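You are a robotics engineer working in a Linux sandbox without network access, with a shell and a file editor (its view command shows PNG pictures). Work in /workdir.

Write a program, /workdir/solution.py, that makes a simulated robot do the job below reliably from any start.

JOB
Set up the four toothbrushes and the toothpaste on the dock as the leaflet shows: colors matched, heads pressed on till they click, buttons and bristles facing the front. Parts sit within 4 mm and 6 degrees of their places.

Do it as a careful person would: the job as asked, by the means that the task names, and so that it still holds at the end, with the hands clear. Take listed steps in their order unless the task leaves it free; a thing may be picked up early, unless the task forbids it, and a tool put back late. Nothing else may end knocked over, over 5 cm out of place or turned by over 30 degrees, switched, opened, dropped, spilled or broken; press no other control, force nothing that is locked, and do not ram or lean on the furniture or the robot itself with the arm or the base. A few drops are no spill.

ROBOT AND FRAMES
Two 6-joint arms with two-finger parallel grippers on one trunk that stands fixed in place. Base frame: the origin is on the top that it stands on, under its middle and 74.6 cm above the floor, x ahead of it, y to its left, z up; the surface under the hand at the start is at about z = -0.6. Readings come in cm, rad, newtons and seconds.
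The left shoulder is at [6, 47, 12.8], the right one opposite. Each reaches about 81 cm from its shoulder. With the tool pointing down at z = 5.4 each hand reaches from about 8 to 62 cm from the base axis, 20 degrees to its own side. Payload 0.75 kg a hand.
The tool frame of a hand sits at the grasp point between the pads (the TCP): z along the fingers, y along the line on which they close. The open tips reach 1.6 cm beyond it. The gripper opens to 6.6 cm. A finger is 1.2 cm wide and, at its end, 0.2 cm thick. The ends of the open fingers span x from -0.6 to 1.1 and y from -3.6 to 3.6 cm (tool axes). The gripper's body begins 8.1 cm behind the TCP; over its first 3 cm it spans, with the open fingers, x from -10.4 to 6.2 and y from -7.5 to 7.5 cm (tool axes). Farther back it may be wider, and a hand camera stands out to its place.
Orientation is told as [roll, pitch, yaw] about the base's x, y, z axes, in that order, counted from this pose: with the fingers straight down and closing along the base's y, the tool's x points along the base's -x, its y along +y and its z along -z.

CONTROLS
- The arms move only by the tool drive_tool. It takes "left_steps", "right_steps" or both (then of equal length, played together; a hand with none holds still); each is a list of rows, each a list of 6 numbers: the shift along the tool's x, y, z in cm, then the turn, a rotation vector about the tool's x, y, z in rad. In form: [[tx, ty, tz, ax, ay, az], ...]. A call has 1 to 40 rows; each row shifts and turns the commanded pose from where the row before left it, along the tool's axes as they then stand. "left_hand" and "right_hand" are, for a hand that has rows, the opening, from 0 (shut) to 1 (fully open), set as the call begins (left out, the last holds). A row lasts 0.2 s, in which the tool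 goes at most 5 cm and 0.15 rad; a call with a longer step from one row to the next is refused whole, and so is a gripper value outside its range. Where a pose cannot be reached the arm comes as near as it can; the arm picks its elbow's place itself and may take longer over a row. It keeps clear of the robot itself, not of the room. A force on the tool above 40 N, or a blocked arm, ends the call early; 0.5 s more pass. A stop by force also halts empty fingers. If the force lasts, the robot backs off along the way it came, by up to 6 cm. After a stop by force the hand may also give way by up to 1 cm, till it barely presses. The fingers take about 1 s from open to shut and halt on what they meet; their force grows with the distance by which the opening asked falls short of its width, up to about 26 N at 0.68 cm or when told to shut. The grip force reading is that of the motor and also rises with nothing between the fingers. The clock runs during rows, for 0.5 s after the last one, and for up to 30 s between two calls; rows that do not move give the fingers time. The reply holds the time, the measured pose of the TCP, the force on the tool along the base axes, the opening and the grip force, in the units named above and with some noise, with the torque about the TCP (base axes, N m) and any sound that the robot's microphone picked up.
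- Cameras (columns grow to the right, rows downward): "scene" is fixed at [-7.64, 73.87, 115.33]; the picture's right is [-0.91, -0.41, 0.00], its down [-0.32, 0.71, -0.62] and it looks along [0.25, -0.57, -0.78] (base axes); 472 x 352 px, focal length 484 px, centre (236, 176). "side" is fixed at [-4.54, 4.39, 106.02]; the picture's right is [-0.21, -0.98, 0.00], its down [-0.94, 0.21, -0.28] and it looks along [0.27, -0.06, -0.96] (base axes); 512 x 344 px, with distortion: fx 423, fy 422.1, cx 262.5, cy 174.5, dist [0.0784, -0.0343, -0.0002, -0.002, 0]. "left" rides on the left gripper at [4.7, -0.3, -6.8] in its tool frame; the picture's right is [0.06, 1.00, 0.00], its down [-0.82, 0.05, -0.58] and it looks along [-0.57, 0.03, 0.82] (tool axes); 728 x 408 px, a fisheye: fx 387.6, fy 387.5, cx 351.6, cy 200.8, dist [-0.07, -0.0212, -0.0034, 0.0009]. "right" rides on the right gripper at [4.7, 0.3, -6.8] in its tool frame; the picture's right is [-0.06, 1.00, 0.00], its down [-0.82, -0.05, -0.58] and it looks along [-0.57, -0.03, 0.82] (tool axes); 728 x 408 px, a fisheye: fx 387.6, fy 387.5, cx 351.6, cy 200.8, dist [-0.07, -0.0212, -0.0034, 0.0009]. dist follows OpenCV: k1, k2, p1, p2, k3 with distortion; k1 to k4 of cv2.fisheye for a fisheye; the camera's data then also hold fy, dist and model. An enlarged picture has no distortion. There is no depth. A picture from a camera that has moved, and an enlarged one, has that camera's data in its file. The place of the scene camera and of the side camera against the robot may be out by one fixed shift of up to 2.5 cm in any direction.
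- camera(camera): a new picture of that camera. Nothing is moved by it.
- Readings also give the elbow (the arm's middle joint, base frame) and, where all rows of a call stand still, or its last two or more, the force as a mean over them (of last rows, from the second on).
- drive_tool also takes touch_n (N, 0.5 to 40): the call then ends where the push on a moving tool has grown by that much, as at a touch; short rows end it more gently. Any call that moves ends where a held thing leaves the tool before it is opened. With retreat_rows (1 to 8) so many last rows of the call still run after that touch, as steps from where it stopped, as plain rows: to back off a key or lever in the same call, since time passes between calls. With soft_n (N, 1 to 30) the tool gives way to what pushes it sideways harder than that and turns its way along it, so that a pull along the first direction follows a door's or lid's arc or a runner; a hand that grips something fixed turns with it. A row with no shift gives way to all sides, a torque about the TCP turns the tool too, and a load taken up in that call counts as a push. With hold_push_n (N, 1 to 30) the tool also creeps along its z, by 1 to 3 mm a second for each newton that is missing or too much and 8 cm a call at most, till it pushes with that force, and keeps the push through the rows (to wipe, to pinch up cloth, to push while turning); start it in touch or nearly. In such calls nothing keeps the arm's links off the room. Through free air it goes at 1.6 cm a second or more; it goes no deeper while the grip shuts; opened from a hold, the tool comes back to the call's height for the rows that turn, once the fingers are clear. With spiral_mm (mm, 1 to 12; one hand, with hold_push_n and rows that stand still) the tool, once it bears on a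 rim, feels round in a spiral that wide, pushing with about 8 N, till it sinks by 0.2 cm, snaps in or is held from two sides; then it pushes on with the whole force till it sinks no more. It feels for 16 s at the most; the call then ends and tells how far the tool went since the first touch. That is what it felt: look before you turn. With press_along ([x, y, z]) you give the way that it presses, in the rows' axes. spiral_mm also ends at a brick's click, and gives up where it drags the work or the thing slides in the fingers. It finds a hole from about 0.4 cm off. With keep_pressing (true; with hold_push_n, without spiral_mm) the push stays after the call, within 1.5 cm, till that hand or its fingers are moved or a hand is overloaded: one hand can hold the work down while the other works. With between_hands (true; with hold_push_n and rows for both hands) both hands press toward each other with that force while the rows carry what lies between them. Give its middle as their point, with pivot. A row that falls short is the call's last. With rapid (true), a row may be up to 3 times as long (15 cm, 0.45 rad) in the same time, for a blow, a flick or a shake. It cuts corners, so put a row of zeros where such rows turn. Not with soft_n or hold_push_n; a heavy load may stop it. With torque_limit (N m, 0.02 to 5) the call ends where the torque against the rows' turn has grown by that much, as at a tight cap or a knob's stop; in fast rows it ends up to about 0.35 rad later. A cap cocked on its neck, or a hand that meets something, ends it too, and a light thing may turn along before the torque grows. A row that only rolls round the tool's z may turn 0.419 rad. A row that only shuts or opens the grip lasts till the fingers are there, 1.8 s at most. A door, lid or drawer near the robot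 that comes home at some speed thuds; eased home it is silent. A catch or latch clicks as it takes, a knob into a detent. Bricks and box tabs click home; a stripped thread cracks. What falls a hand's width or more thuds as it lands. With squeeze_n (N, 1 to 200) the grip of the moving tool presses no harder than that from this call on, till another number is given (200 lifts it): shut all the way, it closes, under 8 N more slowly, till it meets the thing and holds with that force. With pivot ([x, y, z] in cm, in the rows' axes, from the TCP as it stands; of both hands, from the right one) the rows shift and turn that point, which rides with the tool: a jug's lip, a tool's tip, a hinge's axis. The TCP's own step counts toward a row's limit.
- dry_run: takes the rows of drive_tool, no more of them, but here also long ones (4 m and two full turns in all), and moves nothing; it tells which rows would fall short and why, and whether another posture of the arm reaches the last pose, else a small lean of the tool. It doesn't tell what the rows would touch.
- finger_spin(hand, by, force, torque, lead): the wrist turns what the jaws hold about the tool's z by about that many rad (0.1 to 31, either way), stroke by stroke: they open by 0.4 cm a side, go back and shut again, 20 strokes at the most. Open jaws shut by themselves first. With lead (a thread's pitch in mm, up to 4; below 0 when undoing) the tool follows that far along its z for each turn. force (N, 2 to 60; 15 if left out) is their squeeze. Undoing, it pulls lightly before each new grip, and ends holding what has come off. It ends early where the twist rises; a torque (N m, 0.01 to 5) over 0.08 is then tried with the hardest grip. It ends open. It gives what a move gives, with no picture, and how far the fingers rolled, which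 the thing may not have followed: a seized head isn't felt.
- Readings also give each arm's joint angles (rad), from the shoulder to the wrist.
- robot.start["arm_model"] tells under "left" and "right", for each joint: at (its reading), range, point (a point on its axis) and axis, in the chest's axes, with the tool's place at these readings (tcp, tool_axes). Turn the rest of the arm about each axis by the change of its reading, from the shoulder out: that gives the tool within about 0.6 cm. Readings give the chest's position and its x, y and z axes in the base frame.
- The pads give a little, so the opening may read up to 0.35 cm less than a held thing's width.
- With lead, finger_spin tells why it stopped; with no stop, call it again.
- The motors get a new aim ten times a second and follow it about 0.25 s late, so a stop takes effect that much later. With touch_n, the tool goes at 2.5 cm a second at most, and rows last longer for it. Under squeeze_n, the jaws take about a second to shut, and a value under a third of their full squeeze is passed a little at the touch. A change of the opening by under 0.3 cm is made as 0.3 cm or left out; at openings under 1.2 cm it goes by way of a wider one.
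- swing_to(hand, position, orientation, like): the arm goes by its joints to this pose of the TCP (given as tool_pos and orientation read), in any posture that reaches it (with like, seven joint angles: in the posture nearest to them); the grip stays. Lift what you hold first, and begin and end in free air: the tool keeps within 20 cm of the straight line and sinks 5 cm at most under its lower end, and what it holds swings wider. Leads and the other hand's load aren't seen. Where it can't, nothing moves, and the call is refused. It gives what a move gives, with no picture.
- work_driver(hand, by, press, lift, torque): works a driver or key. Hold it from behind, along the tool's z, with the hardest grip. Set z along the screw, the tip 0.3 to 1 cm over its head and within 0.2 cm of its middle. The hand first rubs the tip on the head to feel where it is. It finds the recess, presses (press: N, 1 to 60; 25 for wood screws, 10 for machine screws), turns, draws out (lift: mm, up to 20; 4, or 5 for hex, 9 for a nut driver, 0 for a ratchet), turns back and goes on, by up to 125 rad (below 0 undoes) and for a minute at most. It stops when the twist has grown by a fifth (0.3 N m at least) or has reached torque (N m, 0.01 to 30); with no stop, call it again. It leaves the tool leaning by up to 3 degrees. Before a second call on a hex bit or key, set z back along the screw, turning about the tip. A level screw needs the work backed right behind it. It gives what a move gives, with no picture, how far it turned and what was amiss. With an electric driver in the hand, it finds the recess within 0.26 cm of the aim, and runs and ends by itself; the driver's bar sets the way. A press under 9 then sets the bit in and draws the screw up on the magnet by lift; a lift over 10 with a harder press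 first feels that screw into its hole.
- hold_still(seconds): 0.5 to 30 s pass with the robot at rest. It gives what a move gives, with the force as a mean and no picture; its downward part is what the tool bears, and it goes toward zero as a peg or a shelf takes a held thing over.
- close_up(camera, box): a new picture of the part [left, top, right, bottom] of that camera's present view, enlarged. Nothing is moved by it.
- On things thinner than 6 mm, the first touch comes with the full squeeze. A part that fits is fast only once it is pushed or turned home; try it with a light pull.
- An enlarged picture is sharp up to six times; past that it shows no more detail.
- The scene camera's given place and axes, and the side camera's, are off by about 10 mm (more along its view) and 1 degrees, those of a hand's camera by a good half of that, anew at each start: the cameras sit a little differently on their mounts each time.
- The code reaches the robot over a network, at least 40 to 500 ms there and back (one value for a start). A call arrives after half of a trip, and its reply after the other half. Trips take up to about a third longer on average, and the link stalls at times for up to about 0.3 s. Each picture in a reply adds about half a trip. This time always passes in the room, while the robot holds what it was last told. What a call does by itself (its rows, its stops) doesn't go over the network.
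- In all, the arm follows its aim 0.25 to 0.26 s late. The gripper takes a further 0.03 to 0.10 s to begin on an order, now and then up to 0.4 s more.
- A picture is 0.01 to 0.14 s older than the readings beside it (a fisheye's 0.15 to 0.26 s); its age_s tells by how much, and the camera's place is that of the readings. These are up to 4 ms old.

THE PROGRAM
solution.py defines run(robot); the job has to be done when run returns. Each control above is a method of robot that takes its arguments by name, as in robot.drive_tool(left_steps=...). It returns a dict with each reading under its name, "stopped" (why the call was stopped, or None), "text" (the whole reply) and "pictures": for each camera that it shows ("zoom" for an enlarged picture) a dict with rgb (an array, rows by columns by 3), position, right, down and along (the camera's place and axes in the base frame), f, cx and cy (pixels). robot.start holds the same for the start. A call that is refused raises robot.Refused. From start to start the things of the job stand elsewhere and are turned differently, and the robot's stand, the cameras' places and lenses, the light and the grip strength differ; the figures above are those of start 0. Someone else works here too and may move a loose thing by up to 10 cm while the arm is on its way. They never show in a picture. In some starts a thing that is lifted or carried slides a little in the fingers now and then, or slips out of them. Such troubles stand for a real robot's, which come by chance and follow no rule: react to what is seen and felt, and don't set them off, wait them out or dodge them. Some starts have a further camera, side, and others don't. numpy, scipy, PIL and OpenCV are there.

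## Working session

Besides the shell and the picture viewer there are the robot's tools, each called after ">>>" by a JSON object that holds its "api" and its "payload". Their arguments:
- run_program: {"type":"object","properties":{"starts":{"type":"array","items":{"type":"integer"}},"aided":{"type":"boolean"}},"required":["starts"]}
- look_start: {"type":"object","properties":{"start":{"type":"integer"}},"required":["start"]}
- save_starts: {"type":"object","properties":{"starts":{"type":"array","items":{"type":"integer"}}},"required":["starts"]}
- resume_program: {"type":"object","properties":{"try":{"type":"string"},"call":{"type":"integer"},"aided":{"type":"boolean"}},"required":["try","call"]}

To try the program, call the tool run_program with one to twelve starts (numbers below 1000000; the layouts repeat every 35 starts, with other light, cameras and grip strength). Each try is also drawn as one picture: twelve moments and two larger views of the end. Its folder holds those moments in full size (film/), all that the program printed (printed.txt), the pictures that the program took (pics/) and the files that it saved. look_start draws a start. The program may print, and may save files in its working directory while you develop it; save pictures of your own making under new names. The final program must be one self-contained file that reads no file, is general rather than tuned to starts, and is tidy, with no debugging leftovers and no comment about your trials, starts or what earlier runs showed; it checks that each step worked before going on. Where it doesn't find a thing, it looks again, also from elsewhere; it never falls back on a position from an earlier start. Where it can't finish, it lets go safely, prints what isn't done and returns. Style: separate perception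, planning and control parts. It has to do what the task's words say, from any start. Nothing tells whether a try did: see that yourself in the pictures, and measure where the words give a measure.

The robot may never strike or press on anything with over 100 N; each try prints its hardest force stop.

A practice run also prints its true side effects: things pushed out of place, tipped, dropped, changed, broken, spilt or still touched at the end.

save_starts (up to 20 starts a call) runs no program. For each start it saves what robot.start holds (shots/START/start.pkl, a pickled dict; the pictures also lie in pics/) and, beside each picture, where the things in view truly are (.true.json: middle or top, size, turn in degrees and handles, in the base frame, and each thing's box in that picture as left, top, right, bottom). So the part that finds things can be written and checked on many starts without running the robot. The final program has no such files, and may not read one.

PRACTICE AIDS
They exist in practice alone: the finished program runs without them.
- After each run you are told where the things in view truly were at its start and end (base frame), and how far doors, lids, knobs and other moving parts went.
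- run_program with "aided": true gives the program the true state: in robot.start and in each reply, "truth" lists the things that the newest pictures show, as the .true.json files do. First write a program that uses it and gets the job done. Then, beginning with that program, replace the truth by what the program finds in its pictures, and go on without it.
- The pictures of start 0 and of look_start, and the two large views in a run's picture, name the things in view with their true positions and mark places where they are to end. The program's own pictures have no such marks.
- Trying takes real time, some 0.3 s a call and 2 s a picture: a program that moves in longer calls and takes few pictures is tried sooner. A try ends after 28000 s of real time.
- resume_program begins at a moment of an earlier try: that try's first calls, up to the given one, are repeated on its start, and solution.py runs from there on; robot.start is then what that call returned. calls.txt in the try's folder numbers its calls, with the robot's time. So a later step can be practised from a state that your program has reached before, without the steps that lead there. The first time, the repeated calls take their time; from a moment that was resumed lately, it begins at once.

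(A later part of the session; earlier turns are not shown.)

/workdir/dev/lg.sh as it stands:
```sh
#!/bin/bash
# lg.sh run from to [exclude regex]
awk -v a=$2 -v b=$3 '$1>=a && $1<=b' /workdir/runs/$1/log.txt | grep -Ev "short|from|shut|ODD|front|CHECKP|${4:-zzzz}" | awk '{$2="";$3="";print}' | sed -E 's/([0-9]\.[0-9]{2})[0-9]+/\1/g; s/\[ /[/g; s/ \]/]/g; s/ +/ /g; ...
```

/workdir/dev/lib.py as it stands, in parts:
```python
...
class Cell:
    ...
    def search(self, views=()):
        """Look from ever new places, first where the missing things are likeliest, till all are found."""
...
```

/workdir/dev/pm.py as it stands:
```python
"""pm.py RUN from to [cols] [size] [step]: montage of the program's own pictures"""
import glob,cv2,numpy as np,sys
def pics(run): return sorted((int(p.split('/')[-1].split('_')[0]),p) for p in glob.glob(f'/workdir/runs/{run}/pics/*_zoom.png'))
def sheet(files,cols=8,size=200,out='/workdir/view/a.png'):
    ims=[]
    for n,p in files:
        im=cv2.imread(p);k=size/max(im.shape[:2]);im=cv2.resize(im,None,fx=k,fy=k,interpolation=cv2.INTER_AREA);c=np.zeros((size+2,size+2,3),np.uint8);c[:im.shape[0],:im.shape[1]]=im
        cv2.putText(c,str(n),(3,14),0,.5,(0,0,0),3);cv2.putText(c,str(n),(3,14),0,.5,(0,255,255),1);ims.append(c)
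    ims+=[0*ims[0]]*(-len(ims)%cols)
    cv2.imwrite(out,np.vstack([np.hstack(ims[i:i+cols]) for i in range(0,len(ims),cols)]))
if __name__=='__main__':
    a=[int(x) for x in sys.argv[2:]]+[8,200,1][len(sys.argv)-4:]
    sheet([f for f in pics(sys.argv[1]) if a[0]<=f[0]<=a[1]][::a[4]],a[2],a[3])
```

```bash
cd /workdir; cat > dev/covlog.py <<'EOF'
import glob,re,sys
for f in sorted(glob.glob('/workdir/runs/%s_*/log.txt'%sys.argv[1])):
    o='';h=''
    for l in open(f):
        if m:=re.search(r'on seat clear cover \S+ \S+ \(array\(\[([^\]]*)\]',l): z=float(m[1].split(',')[2]);o+='_' if z<.25 else '(%.1f)'%z
        elif 'on seat clear' in l: o+='?'
        elif m:=re.search(r'SHAKE.*pitch (\d+)',l): o+='S'+m[1]
        elif 'PICK clear' in l: o+=' P'
        elif 'SETBACK' in l: o+='[%s:%s]'%(l[:4].strip(),l[30:].strip())
        elif 'Error' in l: o+=l
        elif m:=re.search(r'  skew (\S+) handle (\S+) (\w+).* z (\S+)',l): h+=' %.0f/%.0f%s%s'%(float(m[1]),float(m[2]),'' if m[3]=='True' else '?','.' if float(m[4])<.3 else '')
        elif re.search('DONE .* head',l): h+=' |'
    print(f.split('/')[3],h,'\n  ',o)
EOF
python3 dev/covlog.py $(ls runs | tail -1 | cut -c1-3)
```

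```text
052_start120  -0/-1 0/-1. | 72/-1 0/-0 1/-1. | -2/-0 0/0. | 1/1 -1/1. | 
    P_ P(0.6)S70_ P(0.6)S68_ P_____ P_ P_ P_ P(0.6)S45_ P_ P P[1110:clear cover did not go home] P(0.7)S27_ P P?(2.2) P[1285:clear cover did not go home] P_ P_ P(0.7)S43_ P P[1480:clear cover did not go home] P[1512:clear cover did not go home] P(2.2)S71(0.7)S80(0.6) P(0.6)S78(0.6)S81(0.5)S79_ P(0.7)S80_ P(0.4)S45_____
052_start123  -139/-1 -131/130 160/141 -179/143 -2/144 -1/144. | -57/-1 21/-1? 56/-1 -0/-0? 1/-0 -1/0. | -81/0 1/-1 -1/-1. | -86/0 -0/1 -1/1. | 
   [313:thing near the blue ring has moved] P(0.6)S44_ P(0.6)S58_ P_ P(0.7)S45_____ P(0.7)S45_ P?_ P(0.6)S77_ P_ P_ P(0.7)S79(0.8)S79?(0.5) P??_ P(0.6)S77(0.6)S79(0.6)S80(0.6) P_ P_ P_ P_ P(0.6)S78_ P_____
052_start124  -42/-1 2/-1 -1/-1. | 5/-1 1/-1 -0/-1. | 12/3 -1/3 -1/4. | 1/0 1/0. | 
   [556:green head does not sit well in the fingers][559:green head does not sit well in the fingers][562:green head does not sit well in the fingers][582:green head does not sit well in the fingers][585:green head does not sit well in the fingers][588:green head does not sit well in the fingers][609:green head does not sit well in the fingers][612:green head does not sit well in the fingers][615:green head does not sit well in the fingers] P(0.6)S45_ P_ P_ P_____ P_ P(1.5)S69[1048:clear cover has moved]S69[1050:clear cover has moved]S77_ P_ P_ P_ P(0.6)S80(0.6)S80(0.6)S29_ P???_ P_ P(0.6)S44_ P(0.6)S79(0.5)S80_ P(0.6)S81?(0.6)S80?(0.7)S79_ P_____
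052_start129  1/-1 0/-1. | -68/-1 0/-2 0/-2. | -61/1 1/1 2/1. | -3/-1 0/-1. | 
    P P_ P P_ P(0.6)S70(0.7)S81_ P_____ P(0.7)S46_ P_ P_ P_ P_ P???_ P?_ P_ P(0.5)S46_ P(0.5)S80(0.6)S80_ P_ P(0.7)S44_____
052_start19  -50/-0 2/-0 1/-0. | 2/-2 1/-1. | 1/2 -0/2. | 0/-1 -0/-1. | 
    P_ P(0.6)S27_ P(0.7)S70(0.8)S70_ P_____ P_ P_ P(2.3)S71[992:clear cover has moved]S71[994:clear cover has moved]S30_ P_ P_ P(0.6)S80_ P(0.7)S70?_ P(0.7)S44_ P_ P_ P[1351:right arm was stopped: stopped in row 27 (right hand): the force on the tool passed its limit at 40 N (the readings are from after the stop); the commanded pose is now the measured one] P?
052_start48  81/-3? -13/-0 3/-3 -0/-3. | -8/2 -1/1 -1/2. | 6/1 1/0 -1/1. | -0/5 1/5. | 0/-1. | 
   [151:white dock is not where it was][285:lear path] P P(0.7)S45_ P P(0.7)S71(0.7)S27_ P_ P_____[942:lear path][966:lear path][968:osture serves]____ P_ P??_ P_ P(0.6)S46_ P_ P_ P(0.7)S79_ P_ P_ P P[1431:pink handle is not where it was]?(0.5)S78_ P(0.7)S77_ P_________
```

```bash
cd /workdir; bash dev/lg.sh 052_start19 1325 1362 'short' | cut -c1-190; python3 dev/pm.py 052_start19 1335 1375 7 250 1
```

```text
1328 refit clear cover .74 .88 [-.09 .05 .04] tilt .1 | T [-.39 -.13 .04] tilt 0
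1329 at [-.02 .03 .01 .00 -.00 -.00] [-5.3, -9.0, .6]
1332 hold .69 .74 2.39 [.08 .02 -.21 -.00 -.01 .00] | T [-.2 -.11 -.02] tilt 0
1332 PUT clear cover True -.0 hold 2.74 28.69 [1.21 .42 1.52 -1.16 1.10 1.78]
1334 hold .68 .74 2.39 [-.00 -.00 -.02 -. .00 .] | T [-.15 -.15 -.02] tilt 6
1334 seat .62 .87 [-.16 .02 .01] tilt .5 eye [-17.00 6.15 9.77]
1336 hold .64 .72 2.39 [-.27 .00 -.06 . .01 -.00] | T [-.29 -.08 -.36] tilt 1
1338 hold .75 .71 2.39 [-.14 -.00 .01 .00 .02 -.00] | T [-.37 -.09 -.43] tilt 1
1338 seat .0 .0 [. . .] tilt .5 eye [-10.08 .30 10.36]
1338 over [-.02 .07 -.27] [-.20 .03 .00]
1340 hold .73 .72 2.39 [.02 .01 -.03 -.00 .01 .00] | T [-.36 -.17 -.49] tilt 1
1340 seat .0 .0 [. . .] tilt .5 eye [-10.06 .37 10.02]
1340 over [.03 -.00 .06] [-.20 .03 .00]
1342 hold .75 .71 2.39 [.40 .03 -.03 .00 -.22 -.00] | T [-.29 -.16 -.1] tilt 15
1342 down 6.95 [.20 .11 7.32] tilt 11.5 [.8, 2.6, 8.5]
1344 hold .74 .55 2.39 [.04 -.00 -.40 .01 -.41 -.01] | T [-.03 -.17 -.16] tilt 36
1344 down 6.95 [.79 .2 7.05] tilt 34.7 [-.5, 2.0, 7.0]
1346 hold .17 .60 2.35 [.11 -.04 -.03 .01 .02 -.01]
1347 hold .22 .56 2.35 [.03 .12 .10 -.03 -.00 .03]
1348 PUT clear cover False 158.23 hold 2.29 61.37 [1.13 .31 1.96 .63 1.02 -1.97]
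1351 PUT clear cover False 158.23 hold 2.29 61.37 [1.13 .31 1.96 .63 1.02 -1.97]
1353 hold .18 .67 2.44 [.03 .07 .24 .02 -.03 -.00]
1354 hold .18 .64 2.44 [.05 .07 .20 .02 -.04 -.00]
1359 refit clear cover .13 1.0 [-.27 -.02 .07] tilt .9
```

View /workdir/view/a.png

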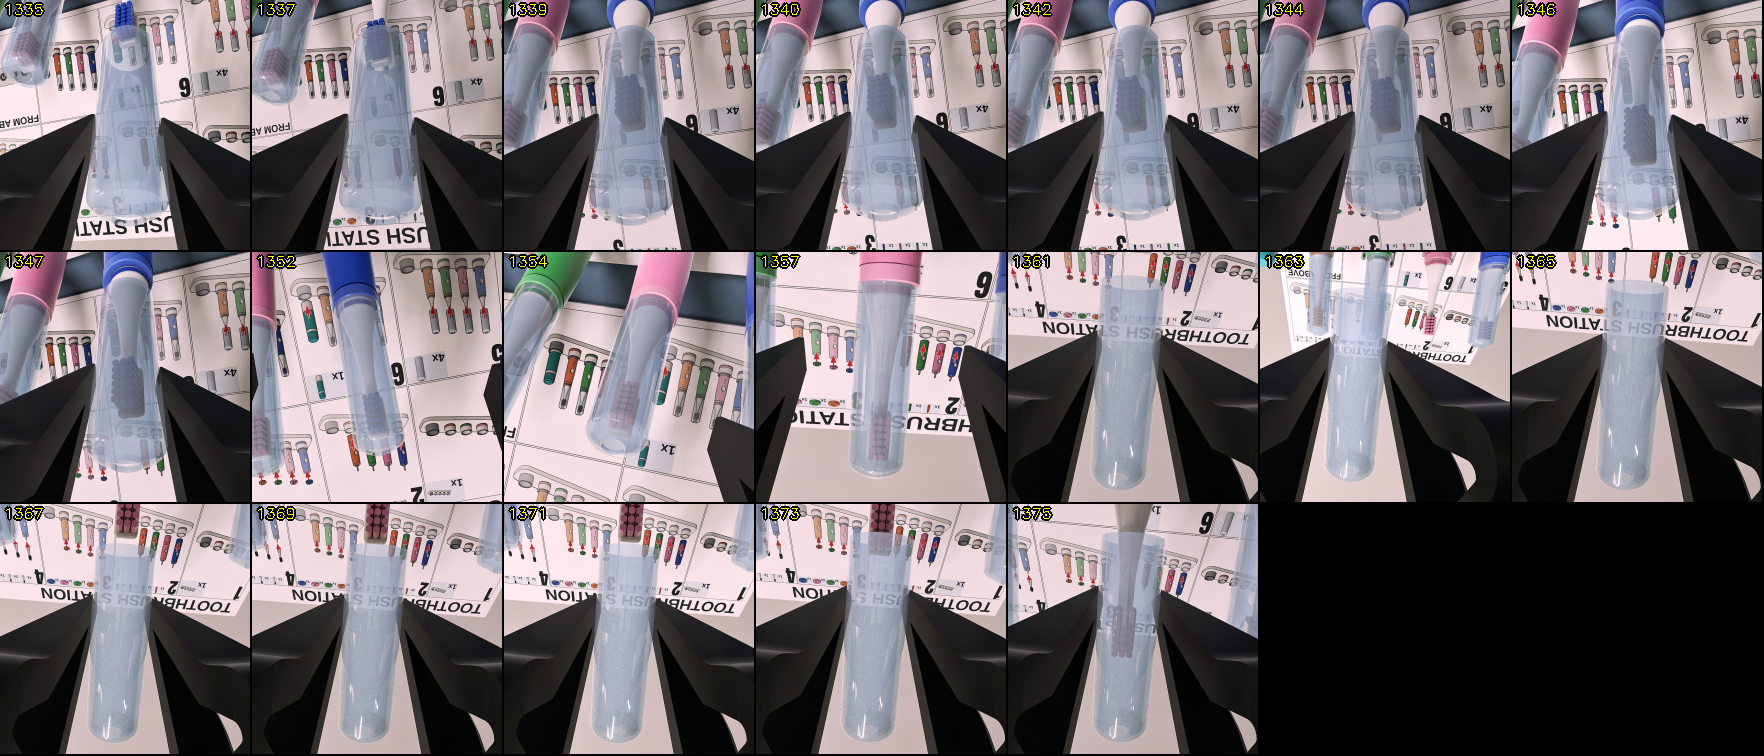

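```bash
cd /workdir/dev; cat > vm.py <<'EOF'
"""vm.py RUN from to [cols size]: montage of the logged views"""
from pm import *
a=[int(x) for x in sys.argv[2:]]+[6,300][len(sys.argv)-4:]
F=sorted((int(p.split('/')[-1][1:5]),p) for p in glob.glob(f'/workdir/runs/{sys.argv[1]}/v*.jpg'))
sheet([f for f in F if a[0]<=f[0]<=a[1]],a[2],a[3])
EOF
python3 vm.py 052_start19 1332 1359 6 310
```

```text
(no output)
```

View /workdir/view/a.png

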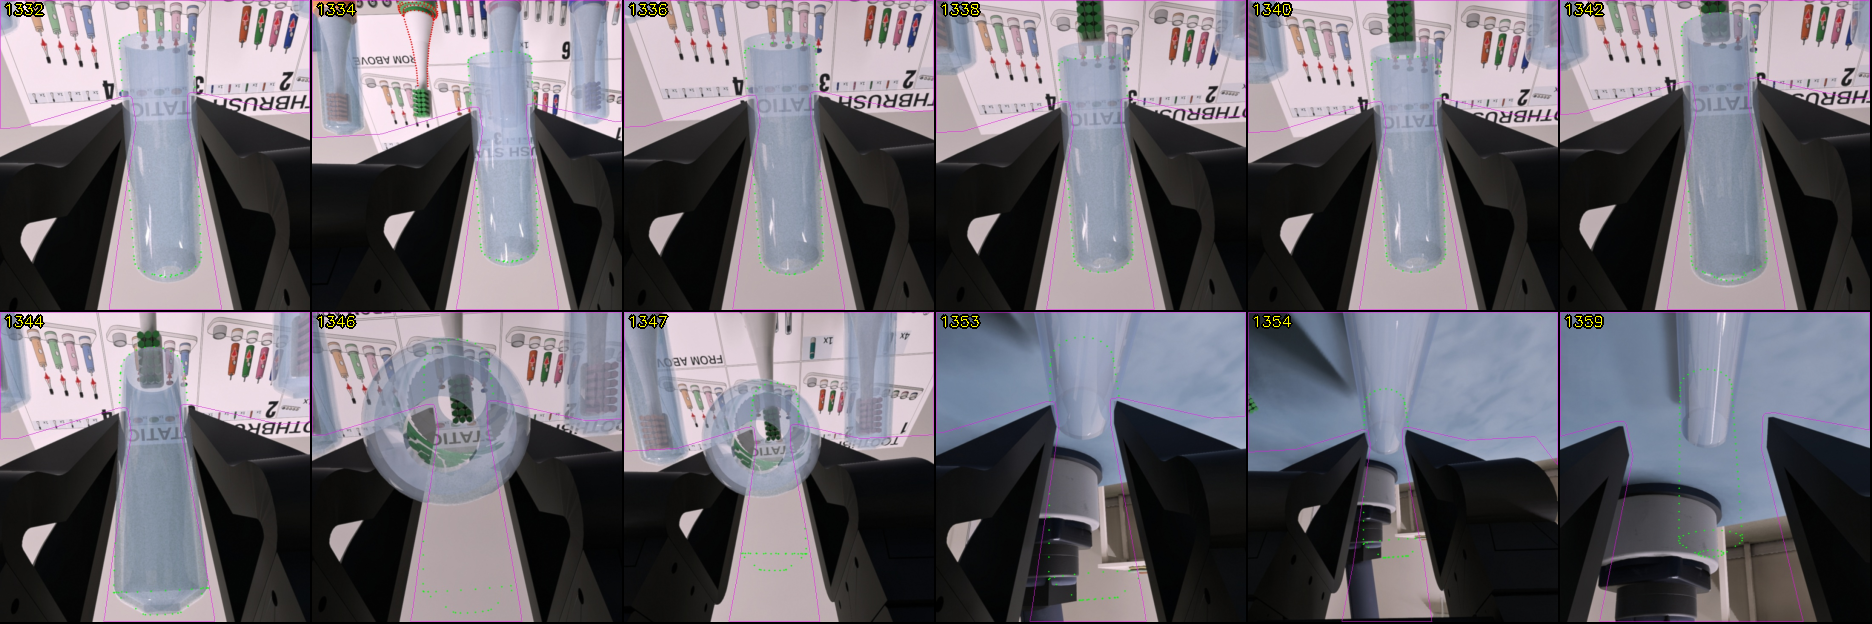

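```bash
cd /workdir && cat src/90_job.py
```

```text
# ======================================================================================
# The job
# ======================================================================================

class Job(Cell):
    """Takes, places, turns and presses the parts."""

    SQUARE = 2 * DEG

    def spaces_for(self, part):
        handling = HANDLING[part.shape]
        return {side: self.space(arm, hand_balls(handling.opening, handling.width), [part])
                for side, arm in self.arms.items()}

    def route(self, part, stopovers=4):
        return Route(part.shape, self.spaces_for(part), np.array([part.goal] + free_spots(self.scene, stopovers)))

    def take(self, arm, part, tool):
        """Close the fingers on a part, after a last look from close by."""
        handling, planned, middle = HANDLING[part.shape], part.pose, part.middle
        if abs(arm.width - handling.opening) > 0.3:
            arm.grip(handling.opening)
        self.travel(arm, arm.true.angles(tool @ shift(BACK_OFF)))
        if not self.refit(arm.look(around(part.corners, 0.5)), part, 0.25) or norm(part.middle - middle) > 0.8:
            raise Setback(f'the {part.name} has moved')
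        tool = part.pose @ inverse(planned) @ tool
        try:
            self.close_in(arm, tool)
            arm.grip(0, squeeze_n=handling.squeeze)
            LOG('  shut', arm.width, arm.reply[arm.side + '_grasp_force'])
            if abs(arm.width - handling.width) > 0.6:
                raise Setback(f'the fingers missed the {part.name}')
        except Setback:
            part.fumbles.append(apply(tool, TIPS[None]))
            arm.grip(handling.opening)
            arm.slide(tool @ shift(BACK_OFF))
            raise
        arm.load, arm.in_hand = part, centred(inverse(arm.tool) @ part.pose)
        arm.stance, arm.hitches = part.shape.stance(part.pose), 0
        part.held, part.pose = True, None

    def close_in(self, arm, tool):
        """Bring the open fingers round a part, without leaning on whatever they may meet."""
        def miss():
            return apply(tool - arm.tool, PINCH[None])[0]

        def leans():
            return -miss()[2] > arm.give(9) or arm.force[2] > 11

        arm.slide(tool, pace=0.3)
        if norm(miss()) > 0.9:
            raise Setback('something is in the way of the fingers')
        if norm(miss()) > 0.18 and not leans():
            arm.come_again(tool[:3, :3] @ BACK_OFF / 2, np.clip(miss(), -0.3, 0.3))
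        if norm(miss()) > 0.35 or leans():
            arm.slide(up(0.05) @ arm.tool)
        LOG('  at', to_twist(inverse(tool) @ arm.tool), arm.force)

    def check_hold(self, arm, points=np.zeros((0, 3))):
        """See how the load sits in the fingers; return the view, which also shows the points."""
        part = arm.load
        for margin in (0.5, 3):
            if arm.width < 0.3:
                raise Setback(f'the {part.name} has slipped out')
            view = arm.look(np.vstack([around(apply(arm.load_pose, part.shape.corners), margin), points]))
            fit = fit_in_hand(view, part.shape, arm.tool, arm.in_hand, self.scene.screens())
            LOG('  hold', fit.score, fit.shown, arm.width, to_twist(inverse(arm.tool @ shift(PINCH)) @ fit.pose @ inverse(arm.in_hand) @ shift(PINCH)), DEV.compare(part, fit.pose))
            SHOW('hold', view, (part.shape, fit.pose))
            if fit.score > (0.5 if margin < 1 else 0.4) and fit.shown > 0.1:
                arm.in_hand = inverse(arm.tool) @ fit.pose
                return view
        raise Setback(f'the {part.name} does not sit well in the fingers')

    def check_seat(self, arm, slack):
        """See the load and as much as shows of its seat in one picture, so that the arm's errors drop out."""
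        part = arm.load
        view = self.check_hold(arm, around(part.mouth, 5 if part.support.shape is DOCK else 0.6))
        return self.fit_seat(view, part, slack)

    def release(self, arm, pose):
        """Let go of the load, which should come to rest in the given pose; back off and see whether it did."""
        part = arm.load
        arm.load, part.held, part.pose = None, False, pose
        arm.grip(HANDLING[part.shape].opening)
        arm.slide(arm.tool @ shift(BACK_OFF))
        if part.shape is COVER and part.sits(2):
            self.look_on_seat(part)
            return
        view = arm.look(around(part.corners, 2))
        if part.support.shape is HANDLE and part.sits(2):
            self.refit(view, part.support, 0.15)
        if not self.refit(view, part, 0.2) and part.pose is not None:
            self.examine(part)

    def pick(self, part):
        self.examine(part)
        if part.shape in FRONTS and not part.front_known:
            self.find_front(part)
        if part.shape is COVER and tilt_of(part.pose) > 1:
            self.find_open_end(part)
        if self.scene.missing():
            raise Setback(f'something near the {part.name} has moved')
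        plan = None
        for stopovers in (0, 4):
            route = self.route(part, stopovers)
            with suppress(Setback):
                plan = route.pick(part, self.scene.ground, anyhow=stopovers > 0)
                if plan[0] < 6.5:
                    break
        if plan is None:
            raise Setback(f'the {part.name} cannot be taken where it is')
        arm, tool = self.arms[plan[1]], plan[2]
        LOG('PICK', part.name, *plan[:2], len(route.poses), 'pitch', np.arcsin(-tool[2, 2]) / DEG, tool[:3, 3], arm.true.angles(tool))
        self.take(arm, part, tool)
        part.clicked = False
        on_brush = arm.load_pose[2, 3] > HANDLE_SHOULDER
        arm.slide(up(HANDLING[part.shape].rise + 1.5 if on_brush else 3.5) @ arm.tool, pace=0.3)
        self.check_hold(arm)
        return arm, route

    def put(self, arm, route, aside=False):
        """Bring the load to its seat, or else to the best spot on the table."""
        stances = [arm.stance, *(shift(on_axis([0, 1.5, 4])) @ arm.load.shape.stance(arm.load_pose))]
        at_goal, target = route.place(arm.side, arm.in_hand, stances, self.scene.ground, aside)
        LOG('PUT', arm.load.name, at_goal, yaw_of(inverse(arm.load.goal) @ target) / DEG, 'hold', (inverse(arm.in_hand) @ shift(PINCH))[2, 3], 'flipped' * int(arm.in_hand[0, 2] > 0), np.arcsin(-arm.in_hand[2, 2]) / DEG, arm.true.angles(target @ inverse(arm.in_hand)))
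        if at_goal:
            target = self.seat(arm, turn(2, yaw_of(target)))
        else:
            self.travel(arm, arm.true.angles(up(2) @ target @ inverse(arm.in_hand)))
            with suppress(Setback):
                self.check_hold(arm)
            arm.slide(up(0.6) @ target @ inverse(arm.in_hand), pace=0.15)
            arm.glide(UPWARD * (target - arm.load_pose)[2, 3])
        self.release(arm, target)

    def seat(self, arm, attitude):
        """Lower the load onto its seat; return its pose there."""
        part, handling = arm.load, HANDLING[arm.load.shape]
        hover = handling.rise + 2

        def tool_for(height):
            return shift(part.over_seat(height)) @ attitude @ inverse(arm.in_hand)

        self.sight(part.support, part.mouth, near=arm.true.angles(tool_for(hover)))
        if not self.check_seat(arm, 0.25):
            self.examine(part.support)
        self.travel(arm, arm.true.angles(tool_for(hover)))
        self.check_hold(arm)
        safe_height = arm.tool[2, 3]
        try:
            self.pass_gate(arm, tool_for)
            self.slide_home(arm, tool_for)
        except Setback:
            rise = max(safe_height - arm.tool[2, 3], part.over_seat(hover)[2] - arm.load_pose[2, 3])
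            arm.slide(up(rise) @ arm.tool, pace=0.3)
            raise
        return shift(part.over_seat(handling.halts[-1])) @ attitude

    def pass_gate(self, arm, tool_for):
        """Bring the load past the narrowest place; `tool_for` gives the tool's pose for a height over the seat."""
        part, (above, through) = arm.load, HANDLING[arm.load.shape].gate
        # The camera is least sure of distances, so further tries are spread along its line of sight.
        ahead = unit((arm.load_pose - arm.true.camera(arm.q))[:3, 3] * LEVEL)
        # A cover passes the bristles best when it is a little toward the front.
        middle = -0.16 * part.goal[:3, 1] * (part.shape is COVER)
        for distance in (0, 0.12, -0.12, 0.24, -0.24):
            if tilt_of(arm.load_pose) > 8 * DEG:
                raise Setback(f'the {part.name} has swung in the fingers')
            aside = middle + ahead * distance + RANDOM.normal(0, 0.07, 3) * LEVEL * (part.setbacks > 0)
            arm.slide(*shift(aside) @ [tool_for(above + 1.5), tool_for(above)], pace=0.2)
            self.line_up(arm, above, aside)
            if self.lower(arm, through, 0.22):
                return
        raise Setback(f'the {part.name} does not go on')

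    def slide_home(self, arm, tool_for):
        """Bring the load on down to where it is let go; a cover is kept upright and centred on its long way."""
        part, is_cover = arm.load, arm.load.shape is COVER
        for height in HANDLING[part.shape].halts:
            arrived = self.lower(arm, height + 0.05, 0.8 if is_cover else 0.4, centring=is_cover)
            if is_cover and 5 * DEG < tilt_of(arm.load_pose) < 16 * DEG:
                arm.slide(tool_for(max(height, (arm.load_pose - part.goal)[2, 3])), pace=0.2)
            if not arrived and height == HANDLING[part.shape].halts[0]:
                raise Setback(f'the {part.name} did not go home')
            if arrived and is_cover:
                self.line_up(arm, height, leeway=2.2)

    def line_up(self, arm, height, aside=0, leeway=1.0):
        """Come down to a height over the seat again and again, till the load's foot is seen right there."""
        for allowed, share in ((0.05, 0.9), (0.06, 0.7), (0.08, 0.6), (0.12, 0.6), (np.inf, 0)):
            self.check_seat(arm, 0.1)
            miss = arm.load.over_seat(height) + aside - arm.load_pose[:3, 3]
            LOG('  over', miss, aside)
            if norm(miss * [1, 1, 0.6]) > 1:
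                raise Setback(f'the {arm.load.name} has slid in the fingers')
            if norm(miss * [1, 1, 0.12]) < leeway * allowed:
                return
            arm.come_again(2.6 * UPWARD, share * miss * [1, 1, 0.7])

    def lower(self, arm, height, allowed, centring=False):
        """Go on down till the load is at a height over its seat; return whether it fell short by less than allowed."""
        target = arm.load.over_seat(height)
        for _ in range(2):
            way = target - arm.load_pose[:3, 3]
            arm.glide(way * [centring, centring, way[2] < 0])
            self.check_hold(arm)
            LOG('  down', height, (arm.load_pose - arm.load.goal)[:3, 3], 'tilt %.1f' % (tilt_of(arm.load_pose) / DEG), arm.reply[arm.side + '_force'])
            shortfall = arm.load_pose[2, 3] - target[2]
            if not allowed < shortfall < max(1.6 * allowed, arm.give(7)):  # so much may be due to the joints' friction
                break
        return shortfall < allowed

    def twist(self, part, angle, strain=np.eye(4), then_press=False):
        """Turn a part on its seat by an angle, or as far as one grasp can; `strain` shifts or leans it meanwhile."""
        side, tool, stroke = plan_twist(self.spaces_for(part), part, angle)
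        arm = self.arms[side]
        LOG('TWIST', part.name, side, angle / DEG, stroke / DEG, 'lean', tilt_of(strain) / DEG, then_press, 'z', part.offset[2, 3], 'pitch', np.arcsin(-tool[2, 2]) / DEG, arm.true.angles(tool))
        self.take(arm, part, tool)
        pose = shift(arm.load_pose[:3, 3]) @ turn(2, yaw_of(arm.load_pose))
        arc = pose @ turn(2, np.linspace(0, stroke, 2 + int(abs(stroke) / 0.15))) @ inverse(arm.in_hand)
        try:
            arm.slide(*strain @ arc, pace=0.6)
            LOG('  turned', to_twist(inverse(pose @ turn(2, stroke)) @ arm.load_pose))
            if then_press:
                self.press(arm, arc[-1])
            elif tilt_of(strain) > DEG:
                arm.slide(arc[-1], pace=0.3)
        finally:
            pose[2, 3] = part.goal[2, 3] if part.clicked else arm.load_pose[2, 3]
            self.release(arm, pose @ turn(2, yaw_of(inverse(pose) @ arm.load_pose)))

    def press(self, arm, tool):
        """Press the held head down harder and harder, till it clicks."""
        for force in (6, 12, 16, 20, 23, 26, 29, 32, 35):
            arm.bear_down(up(arm.tool[2, 3] - tool[2, 3]) @ tool, force)
            LOG('  press', force, to_twist(shift(-tool[:3, 3]) @ arm.tool @ inverse(tool) @ shift(tool[:3, 3])), arm.reply[arm.side + '_force'], arm.width, arm.reply.get('heard'))
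            if arm.load.clicked or arm.tool[2, 3] < tool[2, 3] - 2:
                break
        arm.bear_down(arm.tool, 0)

    def shake_down(self, cover):
        """Roll a cover to and fro between loose fingers, where it has caught on the head's foot."""
        side, tool, stroke = plan_twist(self.spaces_for(cover), cover, RANDOM.choice([-0.4, 0.4]), height_cost=0.5)
        arm = self.arms[side]
        LOG('SHAKE', side, stroke / DEG, 'z', cover.offset[2, 3], 'pitch', np.arcsin(-tool[2, 2]) / DEG)
        self.take(arm, cover, tool)
        turns, nudges = np.array([0, 1, 1, 0, 0]) * stroke, np.outer([1, -1, 1, -1, 0], [0, 0.7, 0])
        try:
            arm.grip(HANDLING[COVER].width + 0.5)
            arm.slide(*arm.load_pose @ turn(2, turns) @ inverse(arm.in_hand) @ shift(nudges), pace=0.3)
        finally:
            self.release(arm, cover.goal)

    def advance(self, part):
        """Do the next thing that a part needs."""
        holder = self.holder
        if holder and holder.width < 0.3:
            holder.load.lose(holder.tool[:3, 3])
            holder.load = None
        elif self.scene.uncertain():
            self.search()
        elif holder:
            holder.hitches += 1
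            self.put(holder, self.route(holder.load), aside=holder.hitches > 2)
        elif part.shape is COVER and part.sits(2.2) and not part.sits() and part.tries % 5:
            self.shake_down(part)
        elif not part.sits(1.8 * (part.shape is HEAD)):
            self.put(*self.pick(part))
        elif part.shape is HANDLE:
            self.square_handle(part)
        elif part.shape is HEAD:
            self.fasten_head(part)
        else:
            part.done = True

    def is_square(self, handle, leeway=1.0):
        return handle.sits() and handle.front_known and abs(yaw_of(handle.offset)) < leeway * self.SQUARE

    def square_handle(self, handle):
        self.find_front(handle)
        handle.done = self.is_square(handle, 1 + handle.tries / 20)
        head = next(part for part in self.scene.parts if part.support is handle and part.shape is HEAD)
        if not handle.done and head.clicked and handle.setbacks % 2:  # a handle may be hemmed in by its neighbours
            self.twist(head, turn_wanted(handle))
            head.done = False
        elif not handle.done:
            self.twist(handle, turn_wanted(handle))

    def fasten_head(self, head):
        """Turn a head on its shaft till it is square with its handle, press it on, and measure it once more."""
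        handle = head.support
        measured = all([self.find_front(handle), self.find_front(head)]) or head.tries > 20
        head.skew = yaw_of(head.offset)
        LOG('  skew', head.skew / DEG, 'handle', yaw_of(handle.offset) / DEG, measured, head.front_known, handle.front_known, 'z', head.offset[2, 3])
        if not handle.front_known or not (measured or self.is_square(handle, 5)):
            self.twist(handle, turn_wanted(handle))
        elif not measured or abs(head.skew) > self.SQUARE * (1.6 + head.tries / 20):
            self.twist(head, turn_wanted(head), strain_for(head))
        elif head.clicked or (head.tries > 10 and head.sits()):
            # The two now turn as one, so they share what angle is left between them.
            handle.seat = shift(handle.seat[:3, 3]) @ turn(2, -0.4 * head.skew)
            head.done, handle.done = True, self.is_square(handle)
        else:
            self.twist(head, -head.skew, then_press=True)

    def do_step(self, parts):
        """Seat the parts of one of the leaflet's steps, the one with the longest way first."""
        places = [part.middle for part in parts if part.pose is not None]
        queue = [part for part in parts if not part.done]
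        if not self.scene.missing():
            queue.sort(key=lambda part: -norm(part.goal[:3, 3] - np.mean(places, 0)))
        while queue:
            part = queue[0]
            part.tries += 1
            if part.tries > 40:
                raise Stuck(f'the {part.name} could not be seated')
            try:
                self.advance(part)
            except Setback as setback:
                print(f'Trying anew: {setback}')
                LOG('SETBACK', setback)
                part.setbacks += 1
                if not part.held:
                    queue.append(queue.pop(0))
            if part.done:
                LOG('DONE', part.name, to_twist(part.offset), DEV.save(self, part.name))
                queue.remove(part)

    def inspect(self):
        """Look over the finished work; what does not pass has to be done again."""
        handles, _, _, covers, pastes = self.scene.steps
        for parts, look in ((handles, self.find_front), (covers, self.look_on_seat), (pastes, self.examine)):
            for part in parts:
                if not self.scene.missing():
                    with suppress(Setback):
                        look(part)
                    part.done = self.is_square(part, 1.6) if part.shape is HANDLE else part.sits()
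                    LOG('INSPECT', part.name, part.done, part.sits(9) and to_twist(part.offset))

    def open_steps(self):
        return [parts for parts in self.scene.steps if not all(part.done for part in parts)]

    def do_all(self):
        """Take the leaflet's steps in their order, till the work passes inspection."""
        for _ in range(4):
            while self.open_steps():
                self.do_step(self.open_steps()[0])
            self.inspect()
            if not self.open_steps():
                return

    def withdraw(self):
        """Set down what is still held, and take both hands away."""
        for _ in range(3):
            with suppress(Setback):
                if self.holder:
                    self.put(self.holder, self.route(self.holder.load), aside=True)
                for arm in self.arms.values():
                    self.park(arm)

    def report(self):
        """Print how the finished brushes were seen to stand, and what is not done."""
        for part in self.scene.parts:
            if part.shape is HEAD and part.done and part.support.sits():
                button = yaw_of(inverse(self.scene.dock.pose) @ part.support.pose)
                print(f'{part.colour}: button {button / DEG:+.0f} deg, bristles {(button + part.skew) / DEG:+.0f} deg,',
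                      'clicked' if part.clicked else 'no click heard')
        left = [part.name for part in self.scene.parts if not part.done]
        print('Not done: ' + ', '.join(left) if left else 'All parts are in their places.')


def run(robot):
    job = Job(robot)
    try:
        job.wake()
        job.search(job.calibrate())
        job.do_all()
    except Exception as trouble:  # whatever it is, the hands still have to let go safely
        print(f'Giving up: {trouble!r}')
    job.withdraw()
    job.report()
```

```bash
cd /workdir && cat src/70_control.py; df -h /workdir | tail -1
```

```text
# ======================================================================================
# Control
# ======================================================================================

BASE_HEIGHT = up(0.6)  # the base frame over the table, roughly; the calibration finds the rest


def read_camera(picture):
    pose = shift(picture['position'])
    pose[:3, :3] = Rotation.from_matrix(np.array([picture['right'], picture['down'], picture['along']]).T).as_matrix()
    return BASE_HEIGHT @ pose


class Softness:
    """Tells how far an arm's soft joints stop short of their aims, and learns it better with each move."""

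    # For each joint, in mrad: outright, for each N m of weight, by friction, and by friction for each N m.
    USUAL = np.array([[0, 0, 2, 0], [0, 2.7, 5.2, 1.1], [0, 2.3, 3, 0.8],
                      [0, 10, 2.5, 0], [0, 10, 2.5, 0], [0, 0, 2.4, 0]])

    def __init__(self, kinematics):
        self.kinematics, self.rates = kinematics, self.USUAL / 1000
        self.information = np.eye(4) * (2.5 / (0.3 * self.USUAL + [1.5, 0.01, 0.5, 0.01]))[:, None] ** 2

    def strains(self, q, way):
        elbow, wrist, tool = self.kinematics.links(q[..., None, :] + np.vstack([np.eye(6), np.zeros(6)]) * 1e-4)
        energy = 0.088 * (elbow[..., 2, 3] - tool[..., 2, 0]) + 0.083 * wrist[..., 2, 3] + 0.034 * tool[..., 2, 3]
        torque = (energy[..., :6] - energy[..., 6:]) / 1e-4
        return np.stack(np.broadcast_arrays(1, torque, way, way * np.abs(torque)), -1)

    def aim(self, q, way):
        """The aim that brings joints which go the given ways to the angles q."""
        return q + (self.strains(q, way) * self.rates).sum(-1)

    def learn(self, q, way, shortfall):
        strains = self.strains(q, way)[..., None]
        self.information += strains @ strains.swapaxes(1, 2)
        self.rates += np.linalg.solve(self.information, strains)[..., 0] * np.clip(shortfall, -0.008, 0.008)[:, None]


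class Arm:
    """One arm with its gripper and camera.  `aim` is the commanded pose of its tool, `q` the posture that is read."""

    def __init__(self, robot, side):
        self.robot, self.side = robot, side
        self.lens = robot.start['pictures'][side]
        shoulder = np.add(robot.start['arm_model'][side]['point'][1], robot.start['chest position'])
        mount = inverse(self.read_tool(robot.start)) @ read_camera(self.lens)
        self.nominal = Kinematics(shoulder + BASE_HEIGHT[:3, 3], mount)  # as the robot takes the arm to be
        self.true = self.nominal                                         # as its camera shows it to be
        self.aim, self.way, self.softness = None, np.zeros(6), Softness(self.nominal)
        self.other = None
        self.white = np.ones(3)
        self.load = self.in_hand = self.stance = None  # what it holds, its pose in the tool's frame, how it rested
        self.hitches = 0                               # how often putting this load down has failed
        self.note(robot.start)

    def read_tool(self, reply):
        pose = shift(reply[f'{self.side}_tool_pos'])
        pose[:3, :3] = Rotation.from_euler('xyz', reply[f'{self.side}_orientation']).as_matrix()
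        return BASE_HEIGHT @ pose @ DOWN

    def note(self, reply):
        self.reply = reply
        self.q = self.nominal.angles(self.read_tool(reply))
        self.width, self.force = reply[f'{self.side}_width'], reply[f'{self.side}_force']
        if self.load and 'snap' in str(reply.get('heard')):
            self.load.clicked = True

    @property
    def tool(self):
        return self.true.tool(self.q)

    @property
    def load_pose(self):
        return self.tool @ self.in_hand

    def take_aim(self):
        """Command the present posture outright: the aim is not known at the start or after either arm's stop."""
        q = self.softness.aim(self.q, 0)
        self.aim = self.nominal.tool(q)
        pose = inverse(BASE_HEIGHT) @ self.aim @ DOWN
        try:
            self.note(self.robot.swing_to(
                hand=self.side, position=pose[:3, 3].tolist(), like=np.insert(q * MIRROR[self.side], 2, 0).tolist(),
                orientation=Rotation.from_matrix(pose[:3, :3]).as_euler('xyz').tolist()))
        except self.robot.Refused:
            self.aim = self.nominal.tool(self.q)

    def send(self, aims, **options):
        """Play the aims, each in one row unless that would be too long."""
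        rows = []
        for aim in aims:
            step = to_twist(inverse(self.aim) @ aim)
            for left in range(1 + int(max(norm(step[:3]) / 4.8, norm(step[3:]) / 0.145)), 0, -1):
                step = to_twist(inverse(self.aim) @ aim) / left
                rows.append(step[:3].round(2).tolist() + step[3:].round(4).tolist())
                self.aim = self.aim @ from_twist(rows[-1])
        for first in range(0, len(rows), 40):
            try:
                self.note(self.robot.drive_tool(**{f'{self.side}_steps': rows[first:first + 40]}, **options))
                reason = self.reply['stopped'] or 'out of reach' * ('out of reach' in self.reply['text'])
            except self.robot.Refused as refusal:
                reason = repr(refusal)
            if reason:
                self.take_aim()
                self.other.take_aim()
                raise Setback(f'the {self.side} arm was stopped: {reason}')

    def follow(self, path, pace=1.0):
        """Go through the joint angles of a path, easing in and out."""
        path = np.vstack([np.linspace(a, b, 12, endpoint=False) for a, b in zip(path, path[1:])] + [path[-1]])
        poses = self.nominal.tool(path)
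        steps = to_twist(inverse(poses[:-1]) @ poses[1:])
        swings = np.abs(np.diff(path, axis=0)).max(1)
        effort = np.max([norm(steps[:, :3]) / 3.6, norm(steps[:, 3:]) / 0.115, swings / 0.2], 0)
        progress = np.r_[0, np.cumsum(effort + 1e-9)] / pace
        count = int(progress[-1] + 3)
        speeds = np.minimum(np.minimum(np.arange(1, count + 1) / 2, (count - 0.5 - np.arange(count)) / 3), 1)
        marks = np.r_[np.cumsum(speeds) / speeds.sum(), 1]
        q = np.array([np.interp(marks * progress[-1], progress, joint) for joint in path.T]).T
        ways, turning_point = [], self.q
        for row in q:
            moved = np.abs(row - turning_point) > 0.001
            self.way = np.where(moved, np.sign(row - turning_point), self.way)
            turning_point = np.where(moved, row, turning_point)
            ways.append(self.way)
        self.send(self.nominal.tool(self.softness.aim(q, np.array(ways))))
        LOG('    short', self.side, pace, ((path[-1] - self.q) * 1000).round().astype(int), self.way.astype(int), (self.true.tool(path[-1]) - self.tool)[:3, 3].round(2))
        self.softness.learn(self.q, self.way, path[-1] - self.q)

    def line(self, *tools):
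        """Joint angles along straight lines from the present pose through the given ones."""
        poses = np.vstack([between(a, b, np.linspace(0.2, 1, 5)) for a, b in zip((self.tool,) + tools, tools)])
        path = np.vstack([self.q, self.true.angles(poses)])
        if not np.abs(np.diff(path, axis=0)).max() < 0.7:
            raise Setback(f'the {self.side} arm cannot go straight there')
        return path

    def slide(self, *tools, pace=0.5):
        self.follow(self.line(*tools), pace)

    def glide(self, *offsets):
        """Shift the aim by one offset after another, slowing toward the end of each."""
        aims = [self.aim]
        for offset in offsets:
            left = np.linspace(1, 0, 4 + int(norm(offset)))[1:] ** 2
            aims += list(shift(np.outer(1 - np.r_[left, 0], offset)) @ aims[-1])
        self.send(aims[1:])

    def come_again(self, retreat, correction):
        """Draw back and come the same way again, a little aside: on a short move alone the joints would stick."""
        self.glide(retreat + correction, -retreat)

    def give(self, force):
        """How far the hand yields to a force (N) from below."""
        return force * Softness.USUAL[:, 1] / 1000 @ self.true.levers(self.q, TIPS)[:, 2] ** 2 / 100

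    def bear_down(self, tool, force):
        """Aim so that the hand, held in this pose, presses straight down with the force (N)."""
        q = self.true.angles(tool)
        torque = -force * self.true.levers(q, np.zeros(3))[:, 2] / 100
        self.way = np.sign(self.true.angles(up(-0.1) @ tool) - q) * (force > 0)
        aim = self.nominal.tool(self.softness.aim(q, self.way) + Softness.USUAL[:, 1] / 1000 * torque)
        self.send(between(self.aim, aim, [1 / 3, 2 / 3, 1]))

    def grip(self, opening, **options):
        self.send([self.aim], **{f'{self.side}_hand': float(np.clip(opening / FULL_OPENING, 0, 1))}, **options)

    def balls(self):
        """Balls that cover the hand as it is, with its load."""
        balls = hand_balls(self.width)
        if self.load:
            heights = np.arange(0.35, self.load.shape.height, 1.0)
            balls = np.vstack([balls, np.c_[apply(self.in_hand, on_axis(heights)), self.load.shape.radius(heights)]])
        return balls

    def sees(self, q, points):
        """Which points the camera has in its picture, past the fingers and the load, from each of the postures."""
        window = View({'rgb': np.zeros((114, 142, 3)), 'f': 100, 'cx': 71, 'cy': 57}, self.true.mount, self.white)
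        for corners in finger_hulls(self.width) + ([apply(self.in_hand, self.load.shape.corners)] if self.load else []):
            window.paint(window.free, corners, 0)
        return window.shows(apply(inverse(self.true.tool(q)), points))

    def look(self, points=None, breadth=0.54):
        """A view through the hand's camera: enlarged round the points, or else a share of its whole breadth."""
        height, width = self.lens['rgb'].shape[:2]
        pixels = np.c_[self.lens['cx'] + np.array([-0.5, 0.5]) * breadth * width, [0, height]]
        if points is not None:
            local = apply(inverse(self.true.camera(self.q)), points)
            angle = np.minimum(np.arctan2(norm(local[:, :2]), local[:, 2]), 1.2)
            bent = angle * np.polyval([*self.lens['dist'][::-1], 1], angle ** 2)
            pixels = unit(local[:, :2]) * bent[:, None] * self.lens['f'] + [self.lens['cx'], self.lens['cy']]
        low = np.clip(pixels.min(0) - 8, 0, [width - 80, height - 80])
        high = np.clip(pixels.max(0) + 8, low + 80, [width, height])
        picture = self.robot.close_up(camera=self.side, box=[int(edge) for edge in (*low, *high)])['pictures']['zoom']
        self.q = self.nominal.angles(read_camera(picture) @ inverse(self.nominal.mount))
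        view = View(picture, self.true.camera(self.q), self.white)
        for corners in finger_hulls(self.width):
            view.paint(view.free, apply(self.tool, corners), 0, 0.008 * view.f)
        return view
/dev/vda        252G   35G   47G  43% /
```

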